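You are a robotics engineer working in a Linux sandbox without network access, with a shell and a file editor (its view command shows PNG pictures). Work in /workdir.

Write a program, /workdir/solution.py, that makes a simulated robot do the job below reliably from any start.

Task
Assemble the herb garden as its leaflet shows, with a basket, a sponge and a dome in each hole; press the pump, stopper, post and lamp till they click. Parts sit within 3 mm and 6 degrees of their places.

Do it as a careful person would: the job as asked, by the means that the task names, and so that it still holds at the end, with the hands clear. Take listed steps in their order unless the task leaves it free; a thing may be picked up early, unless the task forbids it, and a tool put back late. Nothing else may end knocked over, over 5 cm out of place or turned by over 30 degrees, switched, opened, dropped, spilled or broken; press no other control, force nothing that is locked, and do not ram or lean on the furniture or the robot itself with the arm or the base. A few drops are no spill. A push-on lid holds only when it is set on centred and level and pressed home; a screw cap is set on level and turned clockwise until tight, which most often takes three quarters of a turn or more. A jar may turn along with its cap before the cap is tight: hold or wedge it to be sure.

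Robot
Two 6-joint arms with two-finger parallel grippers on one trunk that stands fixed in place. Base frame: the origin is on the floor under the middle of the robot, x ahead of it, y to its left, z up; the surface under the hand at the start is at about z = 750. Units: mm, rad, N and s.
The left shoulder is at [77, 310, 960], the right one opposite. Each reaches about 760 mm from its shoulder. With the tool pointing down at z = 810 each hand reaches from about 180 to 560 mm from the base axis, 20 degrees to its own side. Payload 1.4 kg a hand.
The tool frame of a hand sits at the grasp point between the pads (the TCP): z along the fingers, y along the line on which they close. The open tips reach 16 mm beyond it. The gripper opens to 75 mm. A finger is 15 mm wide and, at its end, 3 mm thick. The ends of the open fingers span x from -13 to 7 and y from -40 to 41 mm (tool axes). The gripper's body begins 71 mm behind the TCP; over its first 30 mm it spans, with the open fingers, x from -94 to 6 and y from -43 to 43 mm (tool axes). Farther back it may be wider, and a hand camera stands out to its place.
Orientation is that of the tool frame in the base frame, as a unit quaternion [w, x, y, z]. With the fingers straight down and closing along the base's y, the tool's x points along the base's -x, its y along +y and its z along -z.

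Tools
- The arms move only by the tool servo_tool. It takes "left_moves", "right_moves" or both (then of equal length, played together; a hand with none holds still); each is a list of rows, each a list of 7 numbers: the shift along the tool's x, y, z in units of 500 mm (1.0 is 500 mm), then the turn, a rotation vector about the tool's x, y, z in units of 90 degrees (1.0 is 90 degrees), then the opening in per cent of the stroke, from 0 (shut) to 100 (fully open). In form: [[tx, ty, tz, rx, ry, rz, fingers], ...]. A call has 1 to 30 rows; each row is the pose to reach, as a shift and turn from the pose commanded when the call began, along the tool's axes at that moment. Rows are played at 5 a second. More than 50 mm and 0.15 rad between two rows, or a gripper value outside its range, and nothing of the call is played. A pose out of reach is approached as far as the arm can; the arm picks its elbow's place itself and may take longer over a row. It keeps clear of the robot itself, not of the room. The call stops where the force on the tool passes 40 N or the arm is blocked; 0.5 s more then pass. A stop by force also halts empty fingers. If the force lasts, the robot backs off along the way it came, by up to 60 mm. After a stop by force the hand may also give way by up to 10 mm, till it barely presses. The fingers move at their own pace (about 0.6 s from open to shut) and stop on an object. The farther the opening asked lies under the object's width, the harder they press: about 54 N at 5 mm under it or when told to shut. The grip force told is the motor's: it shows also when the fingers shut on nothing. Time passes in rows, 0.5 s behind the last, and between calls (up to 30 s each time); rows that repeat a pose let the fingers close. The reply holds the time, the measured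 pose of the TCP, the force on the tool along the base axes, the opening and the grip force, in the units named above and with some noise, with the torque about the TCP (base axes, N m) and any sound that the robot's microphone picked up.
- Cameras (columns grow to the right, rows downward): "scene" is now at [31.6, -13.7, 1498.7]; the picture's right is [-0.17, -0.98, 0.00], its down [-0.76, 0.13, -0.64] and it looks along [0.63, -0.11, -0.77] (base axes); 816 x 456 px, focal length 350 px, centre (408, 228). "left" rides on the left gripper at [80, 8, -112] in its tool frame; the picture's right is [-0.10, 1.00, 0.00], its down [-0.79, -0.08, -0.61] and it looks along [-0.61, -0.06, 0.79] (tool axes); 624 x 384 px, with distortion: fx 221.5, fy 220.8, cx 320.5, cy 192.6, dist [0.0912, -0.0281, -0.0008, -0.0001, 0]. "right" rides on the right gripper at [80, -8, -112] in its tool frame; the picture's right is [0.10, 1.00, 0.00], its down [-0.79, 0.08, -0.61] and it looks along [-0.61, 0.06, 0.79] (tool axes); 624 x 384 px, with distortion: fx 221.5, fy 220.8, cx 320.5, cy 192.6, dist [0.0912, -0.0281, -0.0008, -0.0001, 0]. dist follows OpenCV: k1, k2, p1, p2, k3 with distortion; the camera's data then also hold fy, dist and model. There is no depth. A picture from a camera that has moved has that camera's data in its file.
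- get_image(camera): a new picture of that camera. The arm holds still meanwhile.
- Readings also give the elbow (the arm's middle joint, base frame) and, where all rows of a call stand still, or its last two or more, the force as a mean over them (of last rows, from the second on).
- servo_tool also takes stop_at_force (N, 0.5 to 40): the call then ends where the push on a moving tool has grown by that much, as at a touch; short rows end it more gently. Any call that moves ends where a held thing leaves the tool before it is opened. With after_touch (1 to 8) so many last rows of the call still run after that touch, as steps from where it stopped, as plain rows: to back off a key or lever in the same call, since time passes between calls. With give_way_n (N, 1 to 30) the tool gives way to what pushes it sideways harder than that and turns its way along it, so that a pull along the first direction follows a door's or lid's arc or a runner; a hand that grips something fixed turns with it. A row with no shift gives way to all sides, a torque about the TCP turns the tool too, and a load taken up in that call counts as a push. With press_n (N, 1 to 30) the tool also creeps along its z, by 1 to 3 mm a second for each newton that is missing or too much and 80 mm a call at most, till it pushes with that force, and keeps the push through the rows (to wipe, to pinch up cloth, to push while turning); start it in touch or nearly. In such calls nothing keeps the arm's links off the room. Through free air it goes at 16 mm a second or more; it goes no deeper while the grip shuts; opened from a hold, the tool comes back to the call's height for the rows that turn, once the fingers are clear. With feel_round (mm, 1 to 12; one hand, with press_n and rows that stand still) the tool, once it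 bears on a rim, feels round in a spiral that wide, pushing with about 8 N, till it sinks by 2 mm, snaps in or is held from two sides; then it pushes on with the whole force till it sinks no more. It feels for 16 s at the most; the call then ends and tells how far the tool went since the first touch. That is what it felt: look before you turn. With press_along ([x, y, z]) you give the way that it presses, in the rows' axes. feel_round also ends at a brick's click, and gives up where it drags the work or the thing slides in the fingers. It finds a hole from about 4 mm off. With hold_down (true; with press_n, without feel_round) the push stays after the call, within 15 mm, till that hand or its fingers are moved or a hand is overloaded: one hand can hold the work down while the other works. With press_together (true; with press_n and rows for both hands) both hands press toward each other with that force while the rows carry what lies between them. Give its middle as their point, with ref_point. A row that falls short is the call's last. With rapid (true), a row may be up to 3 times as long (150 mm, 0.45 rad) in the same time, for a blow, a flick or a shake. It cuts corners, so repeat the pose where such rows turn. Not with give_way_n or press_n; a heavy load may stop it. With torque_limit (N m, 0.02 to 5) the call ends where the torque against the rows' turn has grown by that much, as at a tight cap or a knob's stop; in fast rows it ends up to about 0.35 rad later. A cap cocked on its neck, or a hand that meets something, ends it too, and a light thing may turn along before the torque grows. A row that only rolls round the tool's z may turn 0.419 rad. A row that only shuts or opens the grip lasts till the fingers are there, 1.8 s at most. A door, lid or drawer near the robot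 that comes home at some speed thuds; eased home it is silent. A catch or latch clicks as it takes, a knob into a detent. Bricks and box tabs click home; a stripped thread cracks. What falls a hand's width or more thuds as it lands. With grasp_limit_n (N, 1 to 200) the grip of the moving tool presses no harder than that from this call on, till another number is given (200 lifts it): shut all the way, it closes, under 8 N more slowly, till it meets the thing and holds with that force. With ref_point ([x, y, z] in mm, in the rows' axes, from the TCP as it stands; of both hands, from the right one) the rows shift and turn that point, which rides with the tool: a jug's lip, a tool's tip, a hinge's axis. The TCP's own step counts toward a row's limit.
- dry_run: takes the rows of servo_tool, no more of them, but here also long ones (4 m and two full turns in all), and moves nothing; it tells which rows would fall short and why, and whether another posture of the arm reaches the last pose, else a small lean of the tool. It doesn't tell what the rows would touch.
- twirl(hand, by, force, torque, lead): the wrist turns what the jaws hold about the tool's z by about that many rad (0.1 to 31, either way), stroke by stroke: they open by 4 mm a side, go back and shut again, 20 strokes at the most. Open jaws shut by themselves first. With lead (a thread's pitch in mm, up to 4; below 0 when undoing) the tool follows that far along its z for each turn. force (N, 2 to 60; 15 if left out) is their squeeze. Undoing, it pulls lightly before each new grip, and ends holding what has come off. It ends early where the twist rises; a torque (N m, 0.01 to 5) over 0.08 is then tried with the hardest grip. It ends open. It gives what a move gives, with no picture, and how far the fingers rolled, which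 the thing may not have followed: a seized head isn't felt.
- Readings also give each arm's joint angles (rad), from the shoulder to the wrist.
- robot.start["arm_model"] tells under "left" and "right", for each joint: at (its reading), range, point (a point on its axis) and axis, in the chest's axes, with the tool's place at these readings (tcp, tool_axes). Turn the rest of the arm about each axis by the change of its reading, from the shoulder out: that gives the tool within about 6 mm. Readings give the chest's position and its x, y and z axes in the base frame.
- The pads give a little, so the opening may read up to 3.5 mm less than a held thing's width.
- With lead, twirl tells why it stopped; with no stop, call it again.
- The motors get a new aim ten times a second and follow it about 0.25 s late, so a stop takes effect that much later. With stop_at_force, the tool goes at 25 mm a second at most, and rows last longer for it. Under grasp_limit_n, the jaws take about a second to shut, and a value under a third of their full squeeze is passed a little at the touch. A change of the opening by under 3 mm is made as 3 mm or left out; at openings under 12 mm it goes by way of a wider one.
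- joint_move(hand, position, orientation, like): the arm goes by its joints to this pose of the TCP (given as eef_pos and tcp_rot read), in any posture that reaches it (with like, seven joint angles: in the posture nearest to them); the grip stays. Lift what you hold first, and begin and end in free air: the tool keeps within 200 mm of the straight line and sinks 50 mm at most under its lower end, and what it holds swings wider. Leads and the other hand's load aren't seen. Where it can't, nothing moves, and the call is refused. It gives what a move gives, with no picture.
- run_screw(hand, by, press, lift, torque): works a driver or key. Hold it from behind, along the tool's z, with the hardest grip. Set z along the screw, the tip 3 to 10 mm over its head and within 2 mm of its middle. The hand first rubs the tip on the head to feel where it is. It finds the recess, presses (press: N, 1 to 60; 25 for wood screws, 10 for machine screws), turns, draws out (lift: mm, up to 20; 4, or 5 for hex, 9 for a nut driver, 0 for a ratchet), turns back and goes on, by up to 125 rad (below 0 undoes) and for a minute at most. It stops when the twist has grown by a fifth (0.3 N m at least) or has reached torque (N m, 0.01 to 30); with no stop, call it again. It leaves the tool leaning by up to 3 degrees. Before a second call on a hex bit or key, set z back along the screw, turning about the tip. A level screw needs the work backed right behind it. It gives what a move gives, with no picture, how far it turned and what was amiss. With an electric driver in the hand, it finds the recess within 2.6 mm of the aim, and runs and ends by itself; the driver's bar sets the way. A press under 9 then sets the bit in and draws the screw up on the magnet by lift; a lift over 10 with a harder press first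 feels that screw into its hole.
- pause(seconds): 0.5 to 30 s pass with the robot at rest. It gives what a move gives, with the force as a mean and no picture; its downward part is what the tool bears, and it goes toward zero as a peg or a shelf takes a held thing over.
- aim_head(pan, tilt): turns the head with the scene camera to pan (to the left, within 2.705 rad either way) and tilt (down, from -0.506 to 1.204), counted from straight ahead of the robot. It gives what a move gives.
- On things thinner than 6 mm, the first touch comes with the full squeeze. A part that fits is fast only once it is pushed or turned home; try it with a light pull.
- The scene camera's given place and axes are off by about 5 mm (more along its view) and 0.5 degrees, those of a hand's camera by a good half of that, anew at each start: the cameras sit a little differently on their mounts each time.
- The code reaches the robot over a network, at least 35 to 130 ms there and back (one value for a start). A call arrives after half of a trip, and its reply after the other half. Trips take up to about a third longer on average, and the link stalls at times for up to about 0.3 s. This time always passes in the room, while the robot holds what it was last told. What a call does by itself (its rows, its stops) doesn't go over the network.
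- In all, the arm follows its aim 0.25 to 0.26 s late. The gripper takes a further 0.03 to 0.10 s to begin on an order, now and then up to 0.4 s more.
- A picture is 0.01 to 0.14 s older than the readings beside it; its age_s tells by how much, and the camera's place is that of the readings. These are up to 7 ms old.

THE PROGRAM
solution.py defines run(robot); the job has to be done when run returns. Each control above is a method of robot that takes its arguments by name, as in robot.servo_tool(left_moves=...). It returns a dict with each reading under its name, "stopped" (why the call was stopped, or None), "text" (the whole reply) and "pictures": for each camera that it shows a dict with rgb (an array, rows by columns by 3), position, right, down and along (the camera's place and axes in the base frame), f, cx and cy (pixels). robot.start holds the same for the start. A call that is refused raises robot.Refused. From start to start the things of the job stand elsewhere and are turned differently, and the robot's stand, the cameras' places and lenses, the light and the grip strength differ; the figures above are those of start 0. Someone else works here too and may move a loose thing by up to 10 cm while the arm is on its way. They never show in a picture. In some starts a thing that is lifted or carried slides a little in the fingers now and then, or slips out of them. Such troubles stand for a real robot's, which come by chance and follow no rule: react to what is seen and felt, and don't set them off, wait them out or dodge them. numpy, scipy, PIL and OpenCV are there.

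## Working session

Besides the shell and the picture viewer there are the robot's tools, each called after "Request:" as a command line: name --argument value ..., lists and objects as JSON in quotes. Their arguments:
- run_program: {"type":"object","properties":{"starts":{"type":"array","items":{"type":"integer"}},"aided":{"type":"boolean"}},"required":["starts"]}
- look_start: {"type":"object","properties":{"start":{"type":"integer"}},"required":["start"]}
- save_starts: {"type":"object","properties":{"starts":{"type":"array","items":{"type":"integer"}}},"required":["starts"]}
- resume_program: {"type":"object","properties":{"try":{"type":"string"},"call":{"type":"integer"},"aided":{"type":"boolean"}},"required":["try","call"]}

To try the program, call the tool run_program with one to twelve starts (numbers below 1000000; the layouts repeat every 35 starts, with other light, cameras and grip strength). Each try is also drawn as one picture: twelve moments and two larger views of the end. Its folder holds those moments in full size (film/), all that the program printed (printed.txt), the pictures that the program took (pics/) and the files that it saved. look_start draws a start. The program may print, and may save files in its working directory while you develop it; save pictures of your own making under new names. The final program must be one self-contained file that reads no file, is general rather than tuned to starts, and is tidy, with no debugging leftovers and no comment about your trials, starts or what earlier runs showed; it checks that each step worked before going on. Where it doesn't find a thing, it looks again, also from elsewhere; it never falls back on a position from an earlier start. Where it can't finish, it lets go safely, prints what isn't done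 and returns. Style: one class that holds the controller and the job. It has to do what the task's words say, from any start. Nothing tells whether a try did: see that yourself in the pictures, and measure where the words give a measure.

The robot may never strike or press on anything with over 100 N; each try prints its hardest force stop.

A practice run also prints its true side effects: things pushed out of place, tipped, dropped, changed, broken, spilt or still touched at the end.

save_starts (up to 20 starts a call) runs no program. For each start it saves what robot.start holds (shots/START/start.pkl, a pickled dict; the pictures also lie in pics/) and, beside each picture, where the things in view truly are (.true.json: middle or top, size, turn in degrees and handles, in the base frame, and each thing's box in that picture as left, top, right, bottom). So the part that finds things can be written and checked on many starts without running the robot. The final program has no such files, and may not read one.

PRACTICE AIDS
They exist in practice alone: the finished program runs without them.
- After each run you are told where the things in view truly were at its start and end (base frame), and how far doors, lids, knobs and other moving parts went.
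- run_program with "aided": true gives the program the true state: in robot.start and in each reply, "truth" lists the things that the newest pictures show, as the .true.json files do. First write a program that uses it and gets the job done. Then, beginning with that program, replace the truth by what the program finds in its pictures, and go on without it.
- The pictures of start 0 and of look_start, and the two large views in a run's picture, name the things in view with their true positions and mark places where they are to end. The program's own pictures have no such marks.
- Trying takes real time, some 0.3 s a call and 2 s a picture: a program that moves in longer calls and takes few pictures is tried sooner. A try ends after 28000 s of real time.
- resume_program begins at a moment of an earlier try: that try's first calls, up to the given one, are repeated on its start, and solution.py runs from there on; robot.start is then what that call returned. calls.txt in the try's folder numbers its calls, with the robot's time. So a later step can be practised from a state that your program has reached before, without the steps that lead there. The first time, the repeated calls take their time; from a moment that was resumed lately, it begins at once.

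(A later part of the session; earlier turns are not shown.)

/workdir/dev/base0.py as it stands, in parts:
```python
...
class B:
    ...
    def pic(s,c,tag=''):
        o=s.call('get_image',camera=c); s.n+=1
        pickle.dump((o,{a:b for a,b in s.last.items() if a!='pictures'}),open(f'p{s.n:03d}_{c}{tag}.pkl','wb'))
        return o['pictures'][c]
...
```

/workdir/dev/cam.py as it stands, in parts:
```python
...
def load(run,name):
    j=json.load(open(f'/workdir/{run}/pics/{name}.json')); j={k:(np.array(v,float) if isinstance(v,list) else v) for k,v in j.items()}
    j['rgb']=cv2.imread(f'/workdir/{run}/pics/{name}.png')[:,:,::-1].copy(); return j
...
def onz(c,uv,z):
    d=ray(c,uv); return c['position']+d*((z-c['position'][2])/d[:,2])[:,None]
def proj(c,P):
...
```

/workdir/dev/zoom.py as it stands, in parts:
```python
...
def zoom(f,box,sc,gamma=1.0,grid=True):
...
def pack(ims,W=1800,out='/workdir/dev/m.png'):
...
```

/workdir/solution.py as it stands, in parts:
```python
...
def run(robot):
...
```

View /workdir/dev/m.png

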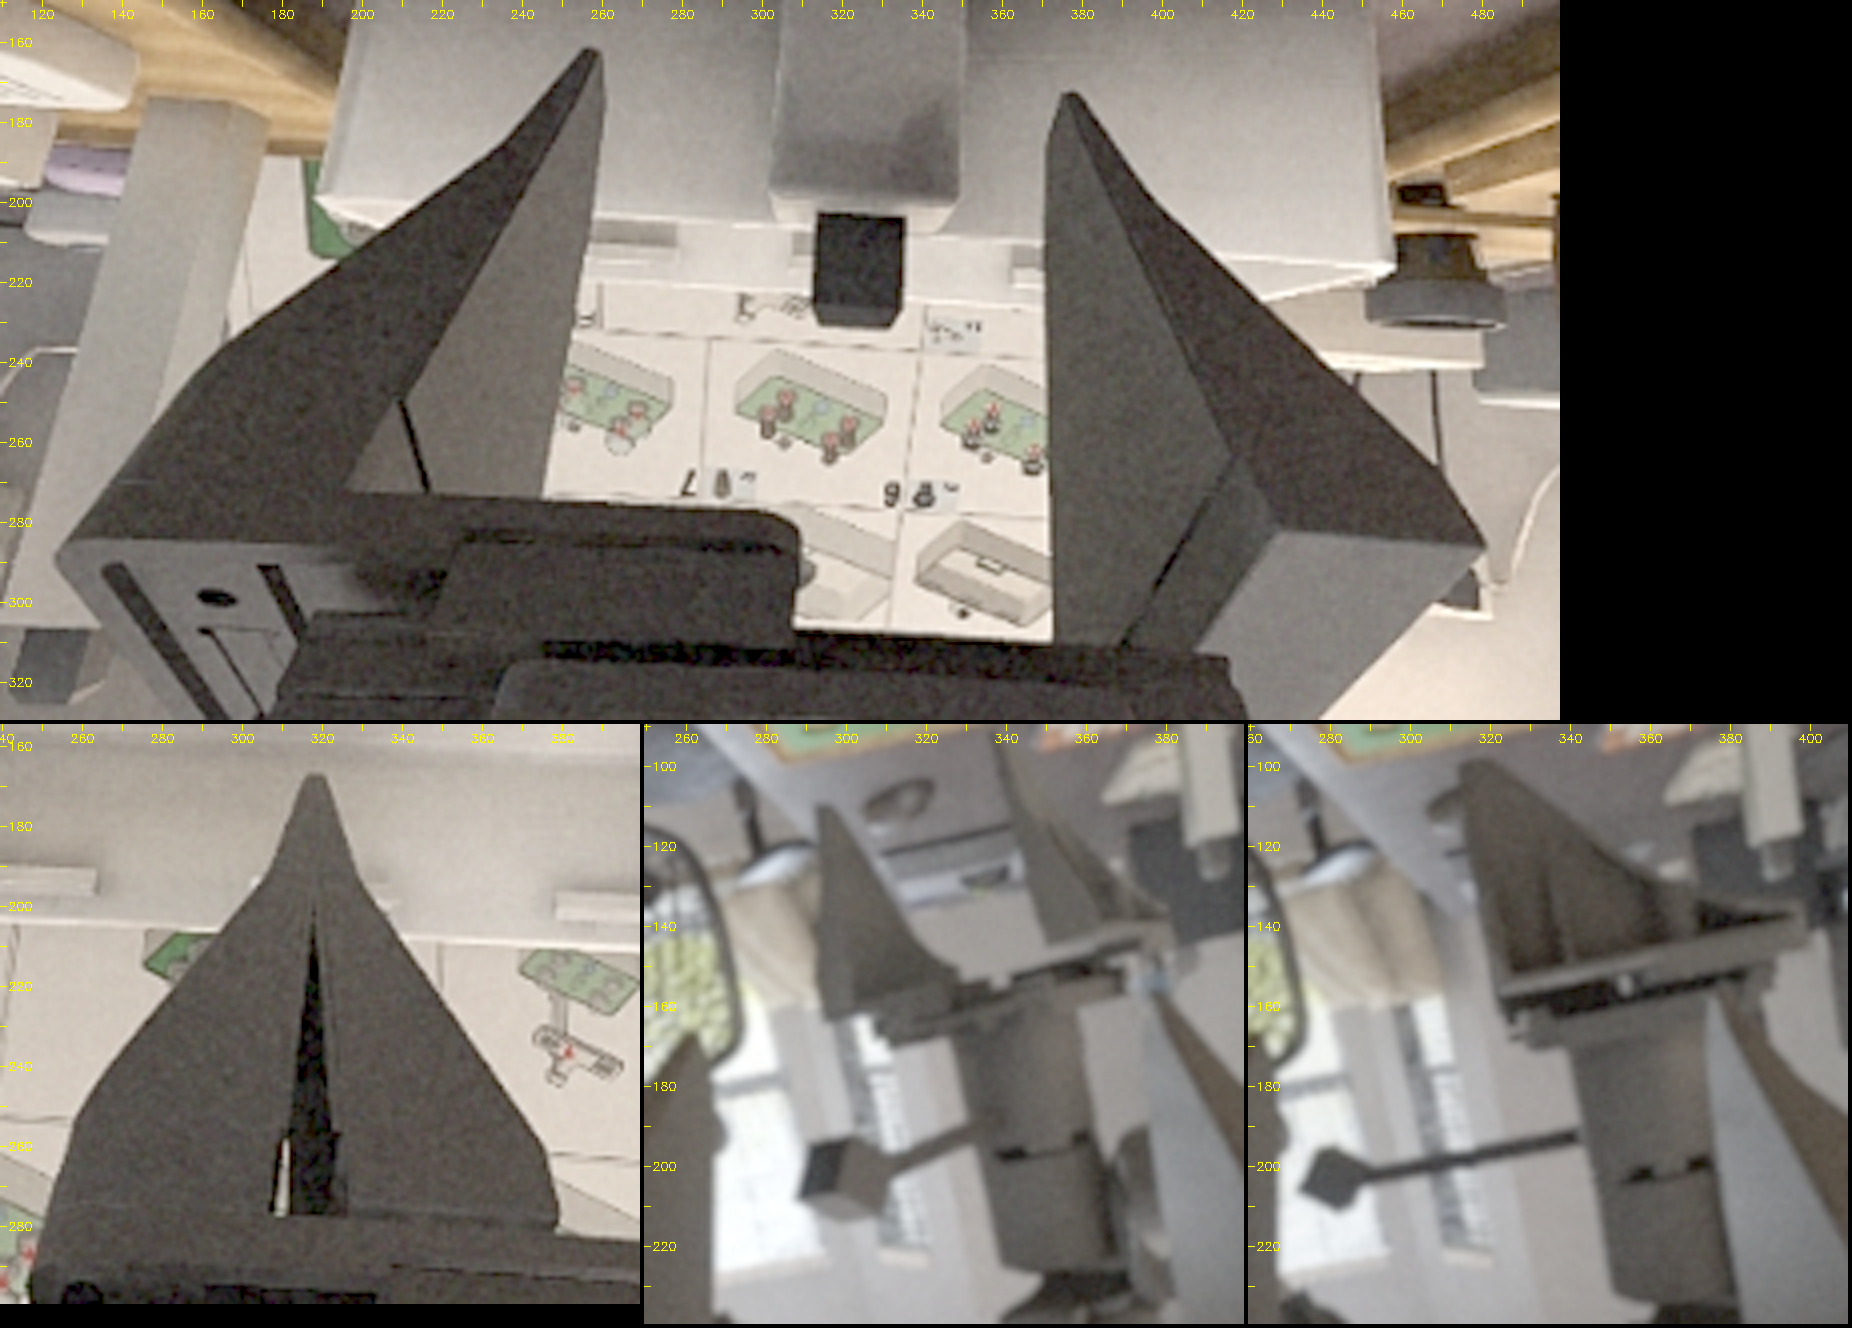

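```bash
cd /workdir; cat > dev/vis.py <<'E'
import numpy as np, cv2
from scipy.spatial import ConvexHull
from scipy.spatial.transform import Rotation

def pose(p=(0,0,0), R=None):
    T=np.eye(4); T[:3,3]=p
    if R is not None: T[:3,:3]=R
    return T
def turn(axis, deg): return Rotation.from_euler(axis, deg, degrees=True).as_matrix()
def inv(T): return pose(-T[:3,:3].T@T[:3,3], T[:3,:3].T)
def at(T, P): return np.asarray(P,float)@T[:3,:3].T+T[:3,3]
def unit(v): return v/np.maximum(np.linalg.norm(v,axis=-1,keepdims=True),1e-9)
def twist(x): return pose(x[:3], Rotation.from_rotvec(x[3:6]).as_matrix())

def circle(r,z,x=0,y=0,n=40):
    a=np.arange(n)*2*np.pi/n
    return np.c_[x+r*np.cos(a),y+r*np.sin(a),np.full(n,float(z))]
def rect(w,d,z,x=0,y=0,r=0):
    pts=[]
    for k,(sx,sy) in enumerate(((1,1),(-1,1),(-1,-1),(1,-1))):
        for a in (np.linspace(0,np.pi/2,5) if r else [0])+k*np.pi/2*np.ones(1):
            pts.append((x+sx*(w/2-r)+r*np.cos(a),y+sy*(d/2-r)+r*np.sin(a),z))
    return np.array(pts,float)
def solid(lower,upper,tint,hole=False,rings=(0,1),sides=True,hides=True,step=4.0,crease=True):
    """edges of the body between two rings"""
    nl,nu=np.roll(lower,-1,0),np.roll(upper,-1,0)
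    N=unit(np.cross(nl-lower+nu-upper,upper-lower))*(-1 if hole else 1)
    up=unit(np.cross(upper[1]-upper[0],upper[2]-upper[1])); rows=[]
    def edge(a,b,n1,n2,sharp):
        n=int(np.linalg.norm(b-a)/step+0.863) or 1
        for t in (np.arange(n)+.5)/n: rows.append(np.r_[a+t*(b-a),unit(b-a),n1,n2,sharp,tint])
    for i in range(len(lower)):
        if 0 in rings: edge(lower[i],nl[i],-up,N[i],False)
        if 1 in rings: edge(upper[i],nu[i],up,N[i],crease)
        if sides and not hole: edge(lower[i],upper[i],N[i-1],N[i],False)
    hulls=[]
    if hides and not hole:
        hulls=[np.vstack([np.c_[N,-(N*lower).sum(1)],np.r_[up,-up@upper[0]],np.r_[-up,up@lower[0]]])]
    return np.array(rows).reshape(-1,14),hulls
def join(*parts): return np.vstack([p[0] for p in parts]),[h for p in parts for h in p[1]]
def hidden(P,eye,hulls,grow=-0.3):
    out=np.zeros(len(P),bool); D=P-eye
    for H in hulls:
        a=H[:,:3]@eye+H[:,3]-grow; b=D@H[:,:3].T
        with np.errstate(divide='ignore',invalid='ignore'): t=-a/b
        enter=np.where(b<0,t,-np.inf).max(1); leave=np.where(b>0,t,np.inf).min(1)
        out|=(np.maximum(enter,0)<np.minimum(leave,1))
    return out
WHITE,BLACK,GREEN,BLUE,BROWN,CLEAR,WOOD,METAL=range(8)
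LUM=np.array([.33,.34,.33])
TINT=np.array([LUM,-LUM,[-1,1,0],[-.7,0,.7],-LUM,[-.7,0,.7],[.7,0,-.7],[-.7,0,.7]])
def view(pic):
    u,_,v=np.linalg.svd(np.array([pic['right'],pic['down'],pic['along']],float).T)
    return dict(rgb=cv2.GaussianBlur(pic['rgb'].astype(np.float32),(0,0),0.7),T=pose(pic['position'],u@v),
        f=np.array([pic['f'],pic.get('fy',pic['f'])]),c=np.array([pic['cx'],pic['cy']])-OFF,dist=np.array(pic.get('dist',np.zeros(5)),float))
OFF=0.0
def project(v,X):
    x=X[...,0]/np.maximum(X[...,2],1); y=X[...,1]/np.maximum(X[...,2],1)
    k1,k2,p1,p2,k3=v['dist']; r=np.minimum(x*x+y*y,3.0); g=1+r*(k1+r*(k2+r*k3))
    return np.stack([x*g+2*p1*x*y+p2*(r+2*x*x),y*g+p1*(r+2*y*y)+2*p2*x*y],-1)*v['f']+v['c']
def outline(v,model,T,others=()):
    """visible edge points of model at T (object->camera): points, pixels, inward normals, colour weights"""
    E=model[0]; eye=inv(T)[:3,3]; to=unit(eye-E[:,:3])
    fa,fb=(E[:,6:9]*to).sum(1),(E[:,9:12]*to).sum(1)
    rim=(fa>0)!=(fb>0); crease=(E[:,12]>0)&(fa>0.15)&(fb>0.15)
    keep=rim|crease; E,crease,fa=E[keep],crease[keep],fa[keep]
    X=at(T,E[:,:3]); uv=project(v,X); h,w=v['rgb'].shape[:2]
    keep=(X[:,2]>20)&(uv[:,0]>4)&(uv[:,0]<w-5)&(uv[:,1]>4)&(uv[:,1]<h-5)
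    keep[keep]=~hidden(E[keep,:3],eye,model[1])
    for m,To in others:
        I=inv(To); keep[keep]=~hidden(at(I,X[keep]),I[:3,3],m[1],1.0)
    E,X,uv,crease,fa=E[keep],X[keep],uv[keep],crease[keep],fa[keep]
    t=unit(project(v,at(T,E[:,:3]+0.1*E[:,3:6]))-uv); n=np.c_[-t[:,1],t[:,0]]
    a,b=E[:,6:9],E[:,9:12]
    inward=np.where(crease[:,None],-(b-a*(a*b).sum(1)[:,None]),-(a+b))
    n*=np.sign(((project(v,at(T,E[:,:3]+0.1*inward))-uv)*n).sum(1))[:,None]
    W=np.where(crease[:,None],LUM,TINT[E[:,13].astype(int)])
    return E[:,:3],uv,n,W,crease
def sample(img,uv):
    sh=uv.shape[:-1]; u=uv.reshape(-1,sh[-1],2).astype(np.float32)
    return cv2.remap(img,u[...,0],u[...,1],cv2.INTER_LINEAR,borderMode=cv2.BORDER_REPLICATE).reshape(*sh,-1)
def seek(v,uv,n,W,reach):
    s=np.arange(-reach-1.5,reach+1.6,0.5); t=np.c_[-n[:,1],n[:,0]]
    prof=sum((sample(v['rgb'],uv[:,None]+s[None,:,None]*n[:,None]+k*t[:,None])*W[:,None]).sum(2) for k in(-1,0,1))/3
    g=prof[:,4:]-prof[:,:-4]; s=s[2:-2]
    mid=g[:,1:-1]; peak=(mid>=g[:,:-2])&(mid>g[:,2:])
    score=np.where(peak,np.maximum(mid,0)*np.exp(-0.5*(s[1:-1]/reach)**2),0)
    i=score.argmax(1)+1; r=np.arange(len(g)); a,b,c=g[r,i-1],g[r,i],g[r,i+1]
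    d=s[i]+0.25*(a-c)/np.minimum(a-2*b+c,-1e-6)
    ok=score.max(1)>0
    return np.where(ok,d,0),np.where(ok,b,0)
E
cat > dev/calib.py <<'E'
import sys; sys.path.insert(0,'/workdir/dev')
from vis import *
import vis, cam, zoom, pickle, glob, os
from scipy.optimize import least_squares
np.set_printoptions(suppress=True,linewidth=170,precision=2)
PAR=dict(tw=240,td=135,th=80,tr=12,wall=4,bw=34,bd=30,bh=80,pw=15,py=82,ph=97,sx=20,sy=0,sw=49,sd=39,sh=9,sf=3,fl=3,
 dw=230,dd=125,dr=8,dt=3,hx=72,hy=28,hr=17,fy=-42,fr=10,kw=10,kd=34,ky=5,kh=27,
 lw=200,ld=46,lr=10,ly=-82,lz0=0,lz1=14,aw=22,az=14,cw=26,ch=24,
 ow=22,oh=168,qw=15,qh=182,
 br=20,bi=17,bz=38,bH=48,b1=15.5,b0=11, gr=13.5,g0=9.5,gH=55,gi=4,mw=42,md=32,mh=32,nr=4,nx=0,ny=0,nH=42,ur=13,uz=10,uH=20,u0=9,
 er=24,e1=20,e2=30,e3=33,e4=35.5,f1=23.5,f2=21,f3=16,f4=6,
 w1=290,d1=300,h1=8,r1=10,w2=290,d2=310)
def models(p):
    g=type('P',(),p)
    box=lambda w,d,z0,z1,t,x=0,y=0,r=0,**k: solid(rect(w,d,z0,x,y,r),rect(w,d,z1,x,y,r),t,**k)
    cyl=lambda r0,z0,r1,z1,t,x=0,y=0,**k: solid(circle(r0,z0,x,y),circle(r1,z1,x,y),t,**k)
    M={}
    walls=[(np.zeros((0,14)),b[1]) for s in(-1,1) for b in(box(g.tw-g.tr,g.wall,0,g.th,0,y=s*(g.td-g.wall)/2),box(g.wall,g.td-g.tr,0,g.th,0,x=s*(g.tw-g.wall)/2))]
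    M['tank']=join(box(g.tw,g.td,0,g.th,WHITE,r=g.tr,hides=False,sides=False,rings=(1,),step=8),box(g.tw-2*g.wall,g.td-2*g.wall,0,g.th,WHITE,r=g.tr-g.wall,hole=True,rings=(1,),step=8),*walls,
        box(g.bw,g.bd,0,g.bh,WHITE,y=g.td/2+g.bd/2,r=3,rings=(1,)),box(g.pw,g.pw,g.bh,g.ph,BLACK,y=g.py,step=3,crease=False),
        box(g.sw,g.sd,g.fl,g.sh,GREEN,g.sx,g.sy,hides=False,crease=False),box(g.sw-2*g.sf,g.sd-2*g.sf,g.fl,g.sh,GREEN,g.sx,g.sy,hole=True,crease=False),
        *[(np.zeros((0,14)),b[1]) for s in(-1,1) for b in(box(g.sw,g.sf,g.fl,g.sh,0,g.sx,g.sy+s*(g.sd-g.sf)/2),box(g.sf,g.sd,g.fl,g.sh,0,g.sx+s*(g.sw-g.sf)/2,g.sy))])
    M['deck']=join(box(g.dw,g.dd,0,g.dt,GREEN,r=g.dr,step=8,crease=False,sides=False),*[cyl(g.hr,0,g.hr,g.dt,GREEN,a*g.hx,b*g.hy,hole=True,rings=(1,),crease=False) for a in(-1,1) for b in(-1,1)],
        cyl(g.fr,0,g.fr,g.dt,GREEN,0,g.fy,hole=True,rings=(1,),crease=False),box(g.kw,g.kd,g.dt,g.kh,WHITE,y=g.ky,rings=(1,),sides=False))
    M['lamp']=join(box(g.lw,g.ld,g.lz0,g.lz1,CLEAR,y=g.ly,r=g.lr,step=6),box(g.aw,-g.ly-g.ld/2-g.cw/2,g.lz0,g.az,CLEAR,y=(g.ly+g.ld/2-g.cw/2)/2),box(g.cw,g.cw,0,g.ch,WHITE))
    M['post']=join(box(g.ow,g.ow,0,g.oh,METAL,crease=False,step=8),box(g.qw,g.qw,g.oh,g.qh,BLACK,crease=False,step=3))
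    M['basket']=join(cyl(g.br,g.bz,g.br,g.bH,BLACK),cyl(g.bi,g.bz,g.bi,g.bH,WHITE,hole=True,rings=(1,)),cyl(g.b0,0,g.b1,g.bz,BLACK,rings=(),sides=False))
    M['sponge']=join(cyl(g.g0,0,g.gr,g.gH,BROWN,rings=(1,)),cyl(g.gi,g.gH-3,g.gi,g.gH,WHITE,hole=True,rings=(1,)))
    M['pump']=join(box(g.mw,g.md,0,g.mh,BLACK),cyl(g.nr,g.mh,g.nr,g.nH,BLACK,g.nx,g.ny,rings=(1,),sides=False))
    M['stopper']=join(cyl(g.ur,g.uz,g.ur,g.uH,BLUE),cyl(g.u0,0,g.u0,g.uz,BLUE,rings=(0,)))
    M['dome']=join(cyl(g.er,0,g.f1,g.e1,CLEAR,rings=(0,)),cyl(g.f1,g.e1,g.f2,g.e2,CLEAR,rings=()),cyl(g.f2,g.e2,g.f3,g.e3,CLEAR,rings=()))
    M['tray1']=box(g.w1,g.d1,0,g.h1,WOOD,r=g.r1,step=10,rings=(1,),sides=False,hides=False,crease=False)
    M['tray2']=box(g.w2,g.d2,0,g.h1,WOOD,r=g.r1,step=10,rings=(1,),sides=False,hides=False,crease=False)
    return M
def draw(v,items,sc=2,box=None,occ=()):
    im=cv2.resize(np.clip(v['rgb'],0,255).astype(np.uint8)[:,:,::-1],None,fx=sc,fy=sc,interpolation=cv2.INTER_CUBIC)
    im=(255*(im/255.)**.75).astype(np.uint8)
    for i,(m,T) in enumerate(items):
        P,uv,n,W,cr=outline(v,m,T,[x for j,x in enumerate(items) if j!=i]+list(occ))
        for u,c in zip(uv,cr): cv2.circle(im,tuple(np.round(((u+.5)*sc-.5)*8).astype(int)),8,(0,255,255) if c else (0,0,255),-1,cv2.LINE_AA,3)
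    if box: im=im[box[1]*sc:box[3]*sc,box[0]*sc:box[2]*sc]
    return im
E
python3 - <<'E'
import sys; sys.path.insert(0,'/workdir/dev')
from calib import *
# finger inner faces, back-projected with the nominal camera
c=cam.load('runs/007_start10','006_right'); o,st=pickle.load(open(sorted(glob.glob('/workdir/runs/007_start10/p0*right.pkl'))[2],'rb'))
q=st['right_tcp_rot']; Tt=pose(st['right_eef_pos'],Rotation.from_quat(q[1:]+q[:1]).as_matrix())
print(inv(Tt)@view(c)['T'])
for y,pts in((-37.5,[(257,161.5),(260,172),(259,190),(253,235),(246,273),(257,166),(235,206),(210,250),(197,272)]),(37.5,[(377,172.5),(371,186),(371,260),(372,308),(377,176),(398,220),(418,265),(429,283)])):
    e=at(inv(Tt),c['position']); d=cam.ray(c,pts)@Tt[:3,:3]
    print(e+d*((y-e[1])/d[:,1])[:,None])
c=cam.load('runs/006_start24','002_scene')
M=models(PAR); v=view(c); I=inv(v['T'])
it=[(M['tank'],I@pose([408,-153,750],turn('z',-91))),(M['deck'],I@pose([298,-445,774],turn('z',-90))),(M['post'],I@pose([498,-365,774],turn('z',-90))),(M['lamp'],I@pose([510,-445,774],turn('z',-90))),(M['tray1'],I@pose([385,165,772],turn('z',-90))),(M['tray2'],I@pose([380,-445,772],turn('z',-90)))]
cv2.imwrite('/workdir/dev/m.png',draw(v,it,4,(240,130,660,360)))
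E
```

```text
[[   0.1    -0.79   -0.61   80.3 ]
 [   1.      0.08    0.06   -7.63]
 [   0.     -0.61    0.79 -110.54]
 [   0.      0.      0.      1.  ]]
[[ 13.83 -37.5    0.49]
 [  3.93 -37.5    4.99]
 [ -5.47 -37.5   -0.9 ]
 [-22.97 -37.5  -21.81]
 [-33.04 -37.5  -39.95]
 [ 11.4  -37.5   -0.39]
 [ 15.1  -37.5  -39.37]
 [ 17.57 -37.5  -63.83]
 [ 18.61 -37.5  -72.35]]
[[  4.08  37.5   15.8 ]
 [ -9.87  37.5   19.57]
 [-41.35  37.5  -20.64]
 [-57.56  37.5  -43.34]
 [  2.57  37.5   13.84]
 [  6.76  37.5  -31.8 ]
 [  7.99  37.5  -57.76]
 [ 10.04  37.5  -66.33]]
```

View /workdir/dev/m.png

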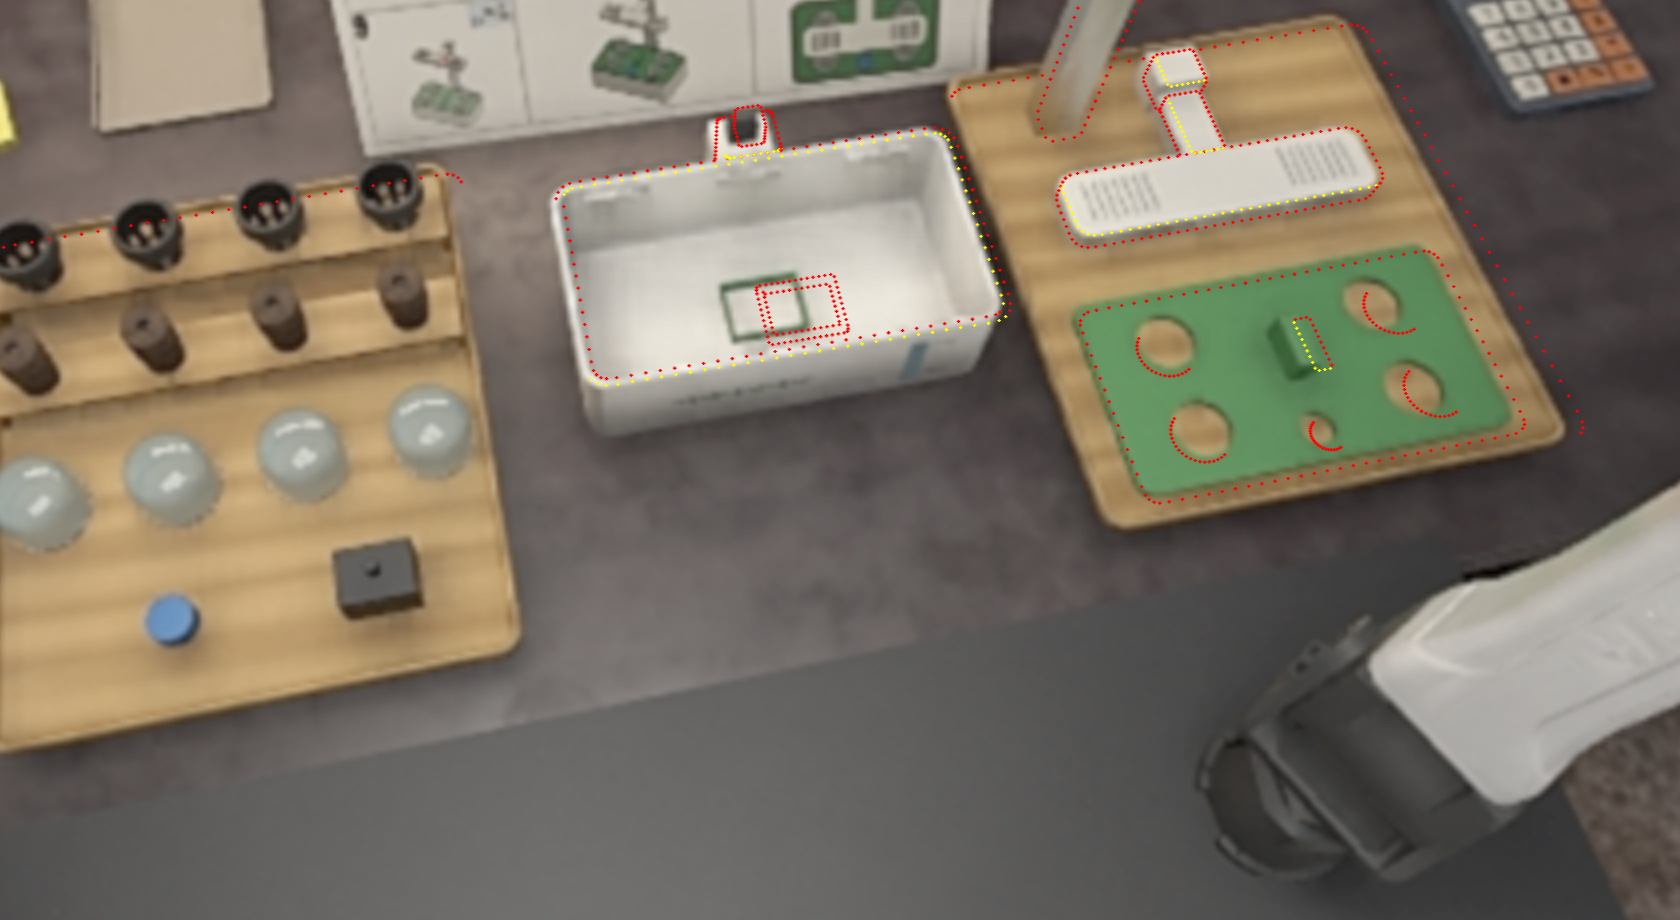

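```bash
cd /workdir; cat >> dev/calib.py <<'E'
PAR.update(sx=0,w2=280,w1=275,d1=315)
def hull(pts):
    return np.unique(np.round(ConvexHull(np.array(pts,float)).equations,4),axis=0)
def gripper(op):
    H=[]
    for s in(-1,1):
        H.append(hull([(x,s*(op/2+y),z) for z,x0,t in((20,-10,5),(-15,-40,9),(-50,-65,20),(-75,-70,24)) for x in(x0,11) for y in(-3,t)]))
    H.append(hull([(x,y,z) for x in(-94,11) for y in(-50,50) for z in(-64,-200)]))
    return np.zeros((0,14)),H
def Tq(p,q): return pose(p,Rotation.from_quat(list(q[1:])+list(q[:1])).as_matrix())
def shots(run):
    out=[]
    for f in sorted(glob.glob(f'/workdir/runs/{run}/p[0-9]*.pkl')):
        o,st=pickle.load(open(f,'rb')); c=list(o['pictures'])[0]; v=view(o['pictures'][c]); v['cam']=c; v['name']=run[:3]+os.path.basename(f)[:4]; v['run']=run; v['T0']=v['T'].copy(); v['occ']=[]; v['st']=st
        if c!='scene':
            v['tool']=Tq(st[c+'_eef_pos'],st[c+'_tcp_rot']); v['occ']=[(gripper(st[c+'_opening']),inv(v['T'])@v['tool'])]; v['q']=np.delete(st[c+'_joint angles'],2)
        out.append(v)
    return out
def gather(v,items,Tc):
    I=inv(Tc); it=[(m,I@T) for m,T in items]; out=[]
    for i,(m,T) in enumerate(it):
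        P,uv,n,W,cr=outline(v,m,T,[x for j,x in enumerate(it) if j!=i and np.linalg.norm(x[1][:3,3]-T[:3,3])<260]+v['occ'])
        out.append((at(items[i][1],P),uv,n,W))
    return [np.concatenate(x) for x in zip(*out)]
def response(v,uv,n,W,gap=1.5):
    d=((sample(v['rgb'],uv+gap*n)-sample(v['rgb'],uv-gap*n))*W).sum(-1)
    return np.tanh(d/15)
def coarse(v,items,rng=6,n=600):
    P,uv,nn,W=gather(v,items,v['T'])
    if len(P)<30: return
    k=np.random.RandomState(0).permutation(len(P))[:n]; P,nn,W=P[k],nn[k],W[k]
    X=at(inv(v['T']),P); a=np.arange(-rng,rng+.1,.75)
    w=np.array([(x,y,z) for x in a for y in a for z in (-4.5,-3,-1.5,0,1.5,3,4.5)])
    Rs=Rotation.from_rotvec(np.radians(w)).as_matrix()
    sc=response(v,project(v,X@Rs),nn,W,2.5).mean(1)
    v['T']=v['T']@pose(R=Rs[sc.argmax()])
def refine(v,items,reaches=(8,6,4,3,2,2,2)):
    for reach in reaches:
        P,uv,n,W=gather(v,items,v['T'])
        if len(P)<30: v['q_']=(0,0,0); return
        d,s=seek(v,uv,n,W,reach); X=at(inv(v['T']),P); w0=np.clip(s/12,0,1)
        J=np.stack([((project(v,at(inv(twist(e)),X))-uv)*n).sum(1)/e.sum() for e in np.diag([.1]*3+[1e-3]*3)],1)
        D=inv(v['T0'])@v['T']; x0=np.r_[D[:3,3],Rotation.from_matrix(D[:3,:3]).as_rotvec()]; pr=np.array([1/15]*3+[1/.08]*3)**2
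        x=np.zeros(6)
        for it in range(6):
            r=d-J@x; w=w0/(1+(r/(reach/4))**2)**2
            x=np.linalg.solve(J.T@(J*w[:,None])+np.diag(pr),J.T@(w*d)-pr*x0)
        v['T']=v['T']@twist(x)
    v['q_']=(len(P),float(np.mean((np.abs(d)<1)&(s>5))),float(np.sqrt((w*r*r).sum()/w.sum())))
def err(v):
    Tt=v['T']@inv(v['T0'])@v['tool']
    return Tt[:3,3]-v['tool'][:3,3],np.degrees(Rotation.from_matrix(Tt[:3,:3]@v['tool'][:3,:3].T).as_rotvec())
def world(tank,deck,pump):
    W={'tank':('tank',[tank[0]+15*np.sin(np.radians(tank[2])),tank[1]-15*np.cos(np.radians(tank[2])),750,tank[2]]),'deck':('deck',[*deck,774,-90]),'post':('post',[deck[0]+200,deck[1]+80,774,-90]),'lamp':('lamp',[deck[0]+210,deck[1],774,-90]),
       'tray2':('tray2',[deck[0]+82,deck[1],772,-90]),'tray1':('tray1',[pump[0]+108,pump[1]+70,772,-90]),'pump':('pump',[*pump,774,-90]),'stopper':('stopper',[pump[0],pump[1]+110,774,-90])}
    for i in range(4):
        W[f'b{i}']=('basket',[pump[0]+230,pump[1]+69.5+71*(i-1.5),774,0]); W[f's{i}']=('sponge',[pump[0]+158,pump[1]+69.5+71*(i-1.5),774,0]); W[f'd{i}']=('dome',[pump[0]+82,pump[1]+69.7+72.3*(i-1.5),774,0])
    return {k:[m,np.array(x,float)] for k,(m,x) in W.items()}
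def items(M,W,skip=()): return [(M[m],pose(x[:3],turn('z',x[3]))) for k,(m,x) in W.items() if m not in skip]
E
cat > dev/c1.py <<'E'
from calib import *
import time
M=models(PAR)
WW={'006_start24':world((423,-153,-91),(298,-445),(270,95)),'007_start10':world((482,-94,90),(348,-395),(320,145))}
V=shots('006_start24')+[v for i,v in enumerate(shots('007_start10')) if i<5 or 13<i<31 or i>35 and i%2]
for v in V:
    t=time.time(); it=items(M,WW[v['run']],('tray1','tray2','post'))
    if v['cam']!='scene': coarse(v,it)
    refine(v,it)
    print(v['name'],v['cam'],np.round(v['q_'],2),*(err(v) if v['cam']!='scene' else ()),round(time.time()-t,1))
pickle.dump((V,WW,PAR),open('/workdir/dev/c1.pkl','wb'))
E
cd dev; python3 c1.py
```

```text
006p001 scene [1904.      0.66    0.28] 0.2
006p002 left [999.     0.6    0.31] [-0.68  0.26  5.52] [ 0.39  1.2  -1.6 ] 0.4
006p003 left [851.     0.62   0.32] [0.85 4.02 4.12] [ 0.78  1.77 -1.65] 0.3
006p004 left [558.     0.58   0.3 ] [0.96 5.97 3.98] [ 0.99  1.77 -1.63] 0.3
006p005 left [383.     0.56   0.29] [-1.46  2.85  6.43] [-1.37  1.46 -1.94] 0.2
006p006 left [582.     0.51   0.3 ] [0.85 2.1  3.62] [-1.08  1.42 -2.3 ] 0.2
006p007 left [701.     0.55   0.28] [-0.51  0.92  5.77] [-0.45  0.63 -1.92] 0.3
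006p008 left [496.     0.5    0.26] [-2.34  0.58  5.52] [-0.    0.99 -2.  ] 0.2
006p009 left [393.     0.46   0.32] [-8.09  1.22  4.51] [-0.43 -4.37 -2.48] 0.2
006p010 left [541.     0.36   0.33] [-5.8   2.64  0.28] [ 1.49  0.29 -0.57] 0.2
006p011 right [837.     0.45   0.33] [ 6.59  7.64 13.55] [ 1.5   3.64 -1.51] 0.2
006p012 right [572.     0.37   0.29] [3.28 6.8  2.33] [ 3.42  2.69 -1.01] 0.2
006p013 right [416.     0.28   0.35] [ 2.57  5.51 -0.69] [ 4.82  0.43 -0.24] 0.2
006p014 right [463.     0.37   0.24] [1.91 1.93 4.02] [ 2.65  1.67 -1.04] 0.2
006p015 right [174.     0.48   0.27] [  4.56   3.82 -10.38] [ 4.5   3.94 -1.44] 0.1
006p016 right [120.     0.48   0.21] [ 5.38 11.83 -6.46] [3.6  6.35 0.24] 0.1
006p017 right [523.     0.44   0.3 ] [10.12  2.22 -0.08] [3.78 5.1  0.05] 0.2
006p018 right [384.     0.49   0.27] [10.28  1.07  1.45] [ 3.15  5.18 -0.21] 0.2
006p019 right [204.     0.53   0.29] [-3.17  1.29 -5.2 ] [ 3.35  0.78 -0.59] 0.1
006p020 right [213.     0.43   0.27] [ 5.9 -5.5 -2. ] [ 1.82  2.75 -0.44] 0.1
006p021 right [797.     0.45   0.32] [ 0.96 -1.92 -2.39] [-0.28  2.2  -0.97] 0.2
006p022 right [918.     0.46   0.34] [ 4.12  0.14 -0.2 ] [-0.39  2.84 -0.75] 0.2
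006p023 right [688.     0.36   0.31] [1.66 0.87 2.49] [-1.49  2.23 -1.17] 0.3
006p024 right [393.     0.38   0.33] [-1.05 -2.49  2.92] [ 1.83  0.91 -0.36] 0.2
006p025 right [227.     0.5    0.31] [-2.43 -1.45  2.46] [ 2.38 -1.25  0.17] 0.1
006p026 right [205.     0.56   0.27] [ 0.65 -3.47 -1.05] [ 0.11  1.62 -0.59] 0.1
006p027 right [478.     0.58   0.29] [-1.76 -1.04  4.08] [-2.55  2.71 -1.08] 0.2
006p028 right [1145.      0.5     0.32] [3.22 1.67 0.49] [-0.72  1.84 -1.06] 0.3
007p001 right [1078.      0.45    0.33] [ 0.92 -2.02 -4.18] [-0.11  0.71 -3.22] 0.3
007p002 right [813.     0.24   0.36] [ 3.38 -5.07 -0.78] [ 2.35 -0.19 -3.02] 0.2
007p003 right [648.     0.3    0.32] [ 2.39 -4.02  0.39] [ 1.85  0.84 -3.41] 0.2
007p004 right [547.     0.47   0.32] [-5.6  -3.16  1.12] [-0.33  2.63 -3.24] 0.2
007p005 right [669.     0.33   0.32] [ 1.14 -5.23 -2.21] [-0.12  2.57 -2.95] 0.3
007p015 right [866.     0.32   0.34] [ 0.33 -4.82 -0.3 ] [ 1.53  1.33 -2.73] 0.2
007p016 right [849.    0.3   0.3] [-0.86 -2.85  0.85] [ 0.32  0.66 -3.81] 0.2
007p017 right [848.     0.4    0.31] [ 3.24 -4.05 -1.42] [-0.19  2.67 -3.48] 0.2
007p018 right [891.     0.33   0.33] [-0.92 -2.79 -0.81] [ 1.23 -0.58 -3.57] 0.2
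007p019 right [870.     0.32   0.34] [ 1.38 -4.35  1.97] [ 0.54  1.09 -3.65] 0.2
007p020 right [879.     0.32   0.33] [-0.45 -5.9  -1.12] [ 1.59  0.17 -2.75] 0.2
007p021 right [873.     0.31   0.34] [ 0.13 -3.85  1.47] [ 1.44  0.74 -3.18] 0.2
007p022 right [875.     0.31   0.35] [-0.04 -3.99  0.16] [ 1.37  0.83 -2.92] 0.2
007p023 right [879.     0.31   0.34] [ 0.54 -4.6  -0.32] [ 1.43  1.39 -2.75] 0.2
007p024 right [851.     0.4    0.31] [-1.27 -1.73 -5.65] [ 0.42  1.07 -3.55] 0.2
007p025 right [885.     0.31   0.34] [ 0.41 -4.14 -0.6 ] [ 1.57  1.39 -2.81] 0.2
007p026 right [863.     0.42   0.32] [ 2.97 -3.53 -2.02] [-0.12  2.77 -3.52] 0.2
007p027 right [884.    0.4   0.3] [ 2.34 -4.07 -1.47] [ 0.04  2.48 -3.45] 0.2
007p028 right [878.     0.43   0.32] [ 3.6  -3.98 -1.2 ] [-0.07  2.9  -3.46] 0.2
007p029 right [865.     0.4    0.31] [ 3.11 -3.77 -1.04] [-0.22  2.62 -3.56] 0.2
007p030 right [886.     0.32   0.33] [-0.47 -2.99 -0.27] [ 1.22 -0.41 -3.52] 0.2
007p031 left [691.     0.39   0.25] [-0.2   2.26  3.4 ] [-2.66 -6.46  0.19] 0.2
007p038 left [444.     0.47   0.31] [ 0.76 -5.55  4.75] [-1.42 -4.5  -0.11] 0.2
007p040 left [451.     0.42   0.32] [ 0.97 -5.94  4.  ] [-1.67 -4.39 -0.12] 0.2
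007p042 left [475.     0.41   0.31] [ 1.21 -5.92  3.9 ] [-1.65 -4.49 -0.17] 0.2
007p044 left [468.     0.41   0.28] [-0.81 -7.17  7.54] [-1.15 -4.27  0.25] 0.2
007p046 left [495.    0.4   0.3] [-0.76 -7.13  7.48] [-1.21 -4.25  0.25] 0.2
```

```bash
cd /workdir/dev; python3 - <<'E'
s=open('vis.py').read()
s=s.replace("E=model[0]; eye=","E=np.c_[model[0],np.arange(len(model[0]))]; eye=").replace("return E[:,:3],uv,n,W,crease","v['idx']=E[:,14].astype(int)\n    return E[:,:3],uv,n,W,crease")
open('vis.py','w').write(s)
E
cat > bundle.py <<'E'
from calib import *
def bundle(V,WW,PAR,fixed,reaches,mk=models,free=lambda k:False,psig=5.,only=None):
    names=[k for k in PAR if k not in fixed and (only is None or k in only)]; P0=dict(PAR)
    objs=[(r,k) for r in WW for k in WW[r]]; W0={o:WW[o[0]][o[1]][1].copy() for o in objs}
    for reach in reaches:
        M=mk(PAR); dM={m:np.zeros((len(M[m][0]),3,len(names))) for m in M}
        for j,k in enumerate(names):
            M2=mk({**PAR,k:PAR[k]+1e-3})
            for m in M:
                if len(M2[m][0])==len(M[m][0]): dM[m][:,:,j]=(M2[m][0][:,:3]-M[m][0][:,:3])/1e-3
        n0=len(names); n1=n0+4*len(objs); N=n1+6*len(V); blocks=[]
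        for vi,v in enumerate(V):
            W=WW[v['run']]; I=inv(v['T']); it=[(m,I@T) for m,T in items(M,W)]
            for i,(k,(mn,x)) in enumerate(W.items()):
                m,T=it[i]
                P,uv,n,Wt,cr=outline(v,m,T,[y for j,y in enumerate(it) if j!=i and np.linalg.norm(y[1][:3,3]-T[:3,3])<260]+v['occ'])
                if len(P)<3: continue
                d,s=seek(v,uv,n,Wt,reach); X=at(T,P)
                g=np.stack([((project(v,X+e)-uv)*n).sum(1)/.01 for e in np.eye(3)*.01],1)
                go=g@T[:3,:3]; gw=g@v['T'][:3,:3].T
                J=np.c_[np.einsum('nk,nkj->nj',go,dM[mn][v['idx']]),gw,np.cross(P,go)[:,2]*np.pi/180,-g,-np.cross(X,g)]
                oi=n0+4*objs.index((v['run'],k)); cols=np.r_[0:n0,oi:oi+4,n1+6*vi:n1+6*vi+6]
                blocks.append((cols,J,d,np.clip(s/12,0,1)))
        pr=np.zeros(N); x0=np.zeros(N); pr[:n0]=1/psig**2; x0[:n0]=[PAR[k]-P0[k] for k in names]
        for i,o in enumerate(objs):
            pr[n0+4*i:n0+4*i+4]=1/np.array([5,5,.01,2] if free(o[1]) else [.1,.1,.01,.2])**2; x0[n0+4*i:n0+4*i+4]=WW[o[0]][o[1]][1]-W0[o]
        for i,v in enumerate(V):
            D=inv(v['T0'])@v['T']; x0[n1+6*i:n1+6*i+6]=np.r_[D[:3,3],Rotation.from_matrix(D[:3,:3]).as_rotvec()]; pr[n1+6*i:n1+6*i+6]=np.array([1/15]*3+[1/.08]*3)**2
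        x=np.zeros(N)
        for it in range(5):
            H=np.diag(pr); b=-pr*x0; ss=sw=nn=0
            for cols,J,d,w0 in blocks:
                r=d-J@x[cols]; w=w0/(1+(r/(reach/2.5))**2)**2
                H[np.ix_(cols,cols)]+=J.T@(J*w[:,None]); b[cols]+=J.T@(w*d); ss+=(w*r*r).sum(); sw+=w.sum(); nn+=len(w)
            x=np.linalg.solve(H,b)
        for j,k in enumerate(names): PAR[k]+=x[j]
        for i,o in enumerate(objs): WW[o[0]][o[1]][1]+=x[n0+4*i:n0+4*i+4]
        for i,v in enumerate(V): v['T']=v['T']@twist(x[n1+6*i:n1+6*i+6])
        print(reach,round(np.sqrt(ss/sw),3),round(sw/nn,3))
    sd=np.sqrt(np.diag(np.linalg.inv(H)))
    print(' '.join(f'{k}={PAR[k]:.1f}'+('?' if sd[j]>1 else '') for j,k in enumerate(names)))
E
cat > c2.py <<'E'
from bundle import *
V,WW,PAR=pickle.load(open('c1.pkl','rb'))
V=[v for v in V if not (v['run'][:3]=='007' and 16<=int(v['name'][4:])<=29 or v['name'] in('007p040','007p042','007p044'))]
bundle(V,WW,PAR,('tw','dw','dd','br','bH','gH','mw','ur','uH','lz0','b0','g0'),(8,6,6,5,4,4,3,3,2,2,2),free=lambda k:k in('post','lamp','tray1','tray2','tank'))
for r in WW: print({k:x[1].round(1).tolist() for k,x in WW[r].items() if k in('post','lamp','tray1','tray2','tank','deck')})
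pickle.dump((V,WW,PAR),open('c2.pkl','wb'))
M=models(PAR); D={v['name']:v for v in V}
zoom.pack([draw(D[n],[(m,inv(D[n]['T'])@T) for m,T in items(M,WW[D[n]['run']])],2,b,D[n]['occ']) for n,b in (('006p023',(100,0,570,260)),('007p002',(100,0,570,260)),('006p013',(70,0,540,220)),('006p015',(150,0,620,220)),('006p005',(70,60,540,260)),('006p007',(70,0,540,230)),('007p005',(100,0,570,230)),('006p019',(100,0,570,200)))],W=1900)
E
time python3 c2.py
```

```text
8 1.039 0.659
6 0.763 0.672
6 0.722 0.695
5 0.622 0.686
4 0.526 0.661
4 0.522 0.664
3 0.429 0.616
3 0.426 0.617
2 0.322 0.539
2 0.32 0.541
2 0.319 0.542
td=134.6 th=74.1 tr=13.4 wall=3.9 bw=35.8 bd=30.3 bh=73.1 pw=15.5 py=82.7 ph=94.7 sx=0.1 sy=0.2 sw=49.9 sd=39.9 sh=11.9 sf=3.1 fl=6.7 dr=10.2 dt=4.1 hx=65.8 hy=28.9 hr=17.0 fy=-42.0 fr=9.7 kw=11.2 kd=33.2 ky=5.5 kh=24.4 lw=199.5 ld=47.4 lr=11.9 ly=-83.4 lz1=15.9 aw=28.6 az=16.1 cw=27.6 ch=26.1 ow=24.0 oh=158.8 qw=14.7 qh=180.5 bi=15.9 bz=36.0 b1=15.5? gr=14.1 gi=3.7 md=31.0 mh=29.0 nr=3.9 nx=0.3 ny=0.2 nH=41.3 uz=8.2 u0=9.3 er=24.2 e1=14.9? e2=31.2? e3=31.5? e4=35.5? f1=22.7 f2=22.7 f3=15.3? f4=6.0? w1=279.8 d1=320.9 h1=8.1 r1=11.6 w2=279.3 d2=318.7
{'tank': [407.6, -153.5, 750.0, -90.6], 'deck': [298.0, -445.1, 774.0, -90.0], 'post': [498.1, -365.4, 774.0, -93.2], 'lamp': [505.8, -445.4, 774.0, -90.1], 'tray2': [380.6, -444.9, 772.0, -90.1], 'tray1': [380.4, 164.8, 772.0, -90.0]}
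{'tank': [496.8, -94.1, 750.0, 90.1], 'deck': [348.0, -395.0, 774.0, -90.0], 'post': [548.3, -316.4, 774.0, -89.5], 'lamp': [555.9, -395.6, 774.0, -90.0], 'tray2': [430.6, -395.4, 772.0, -90.0], 'tray1': [430.2, 216.1, 772.0, -90.0]}
real	1m7.793s
user	1m10.265s
sys	0m0.200s
```

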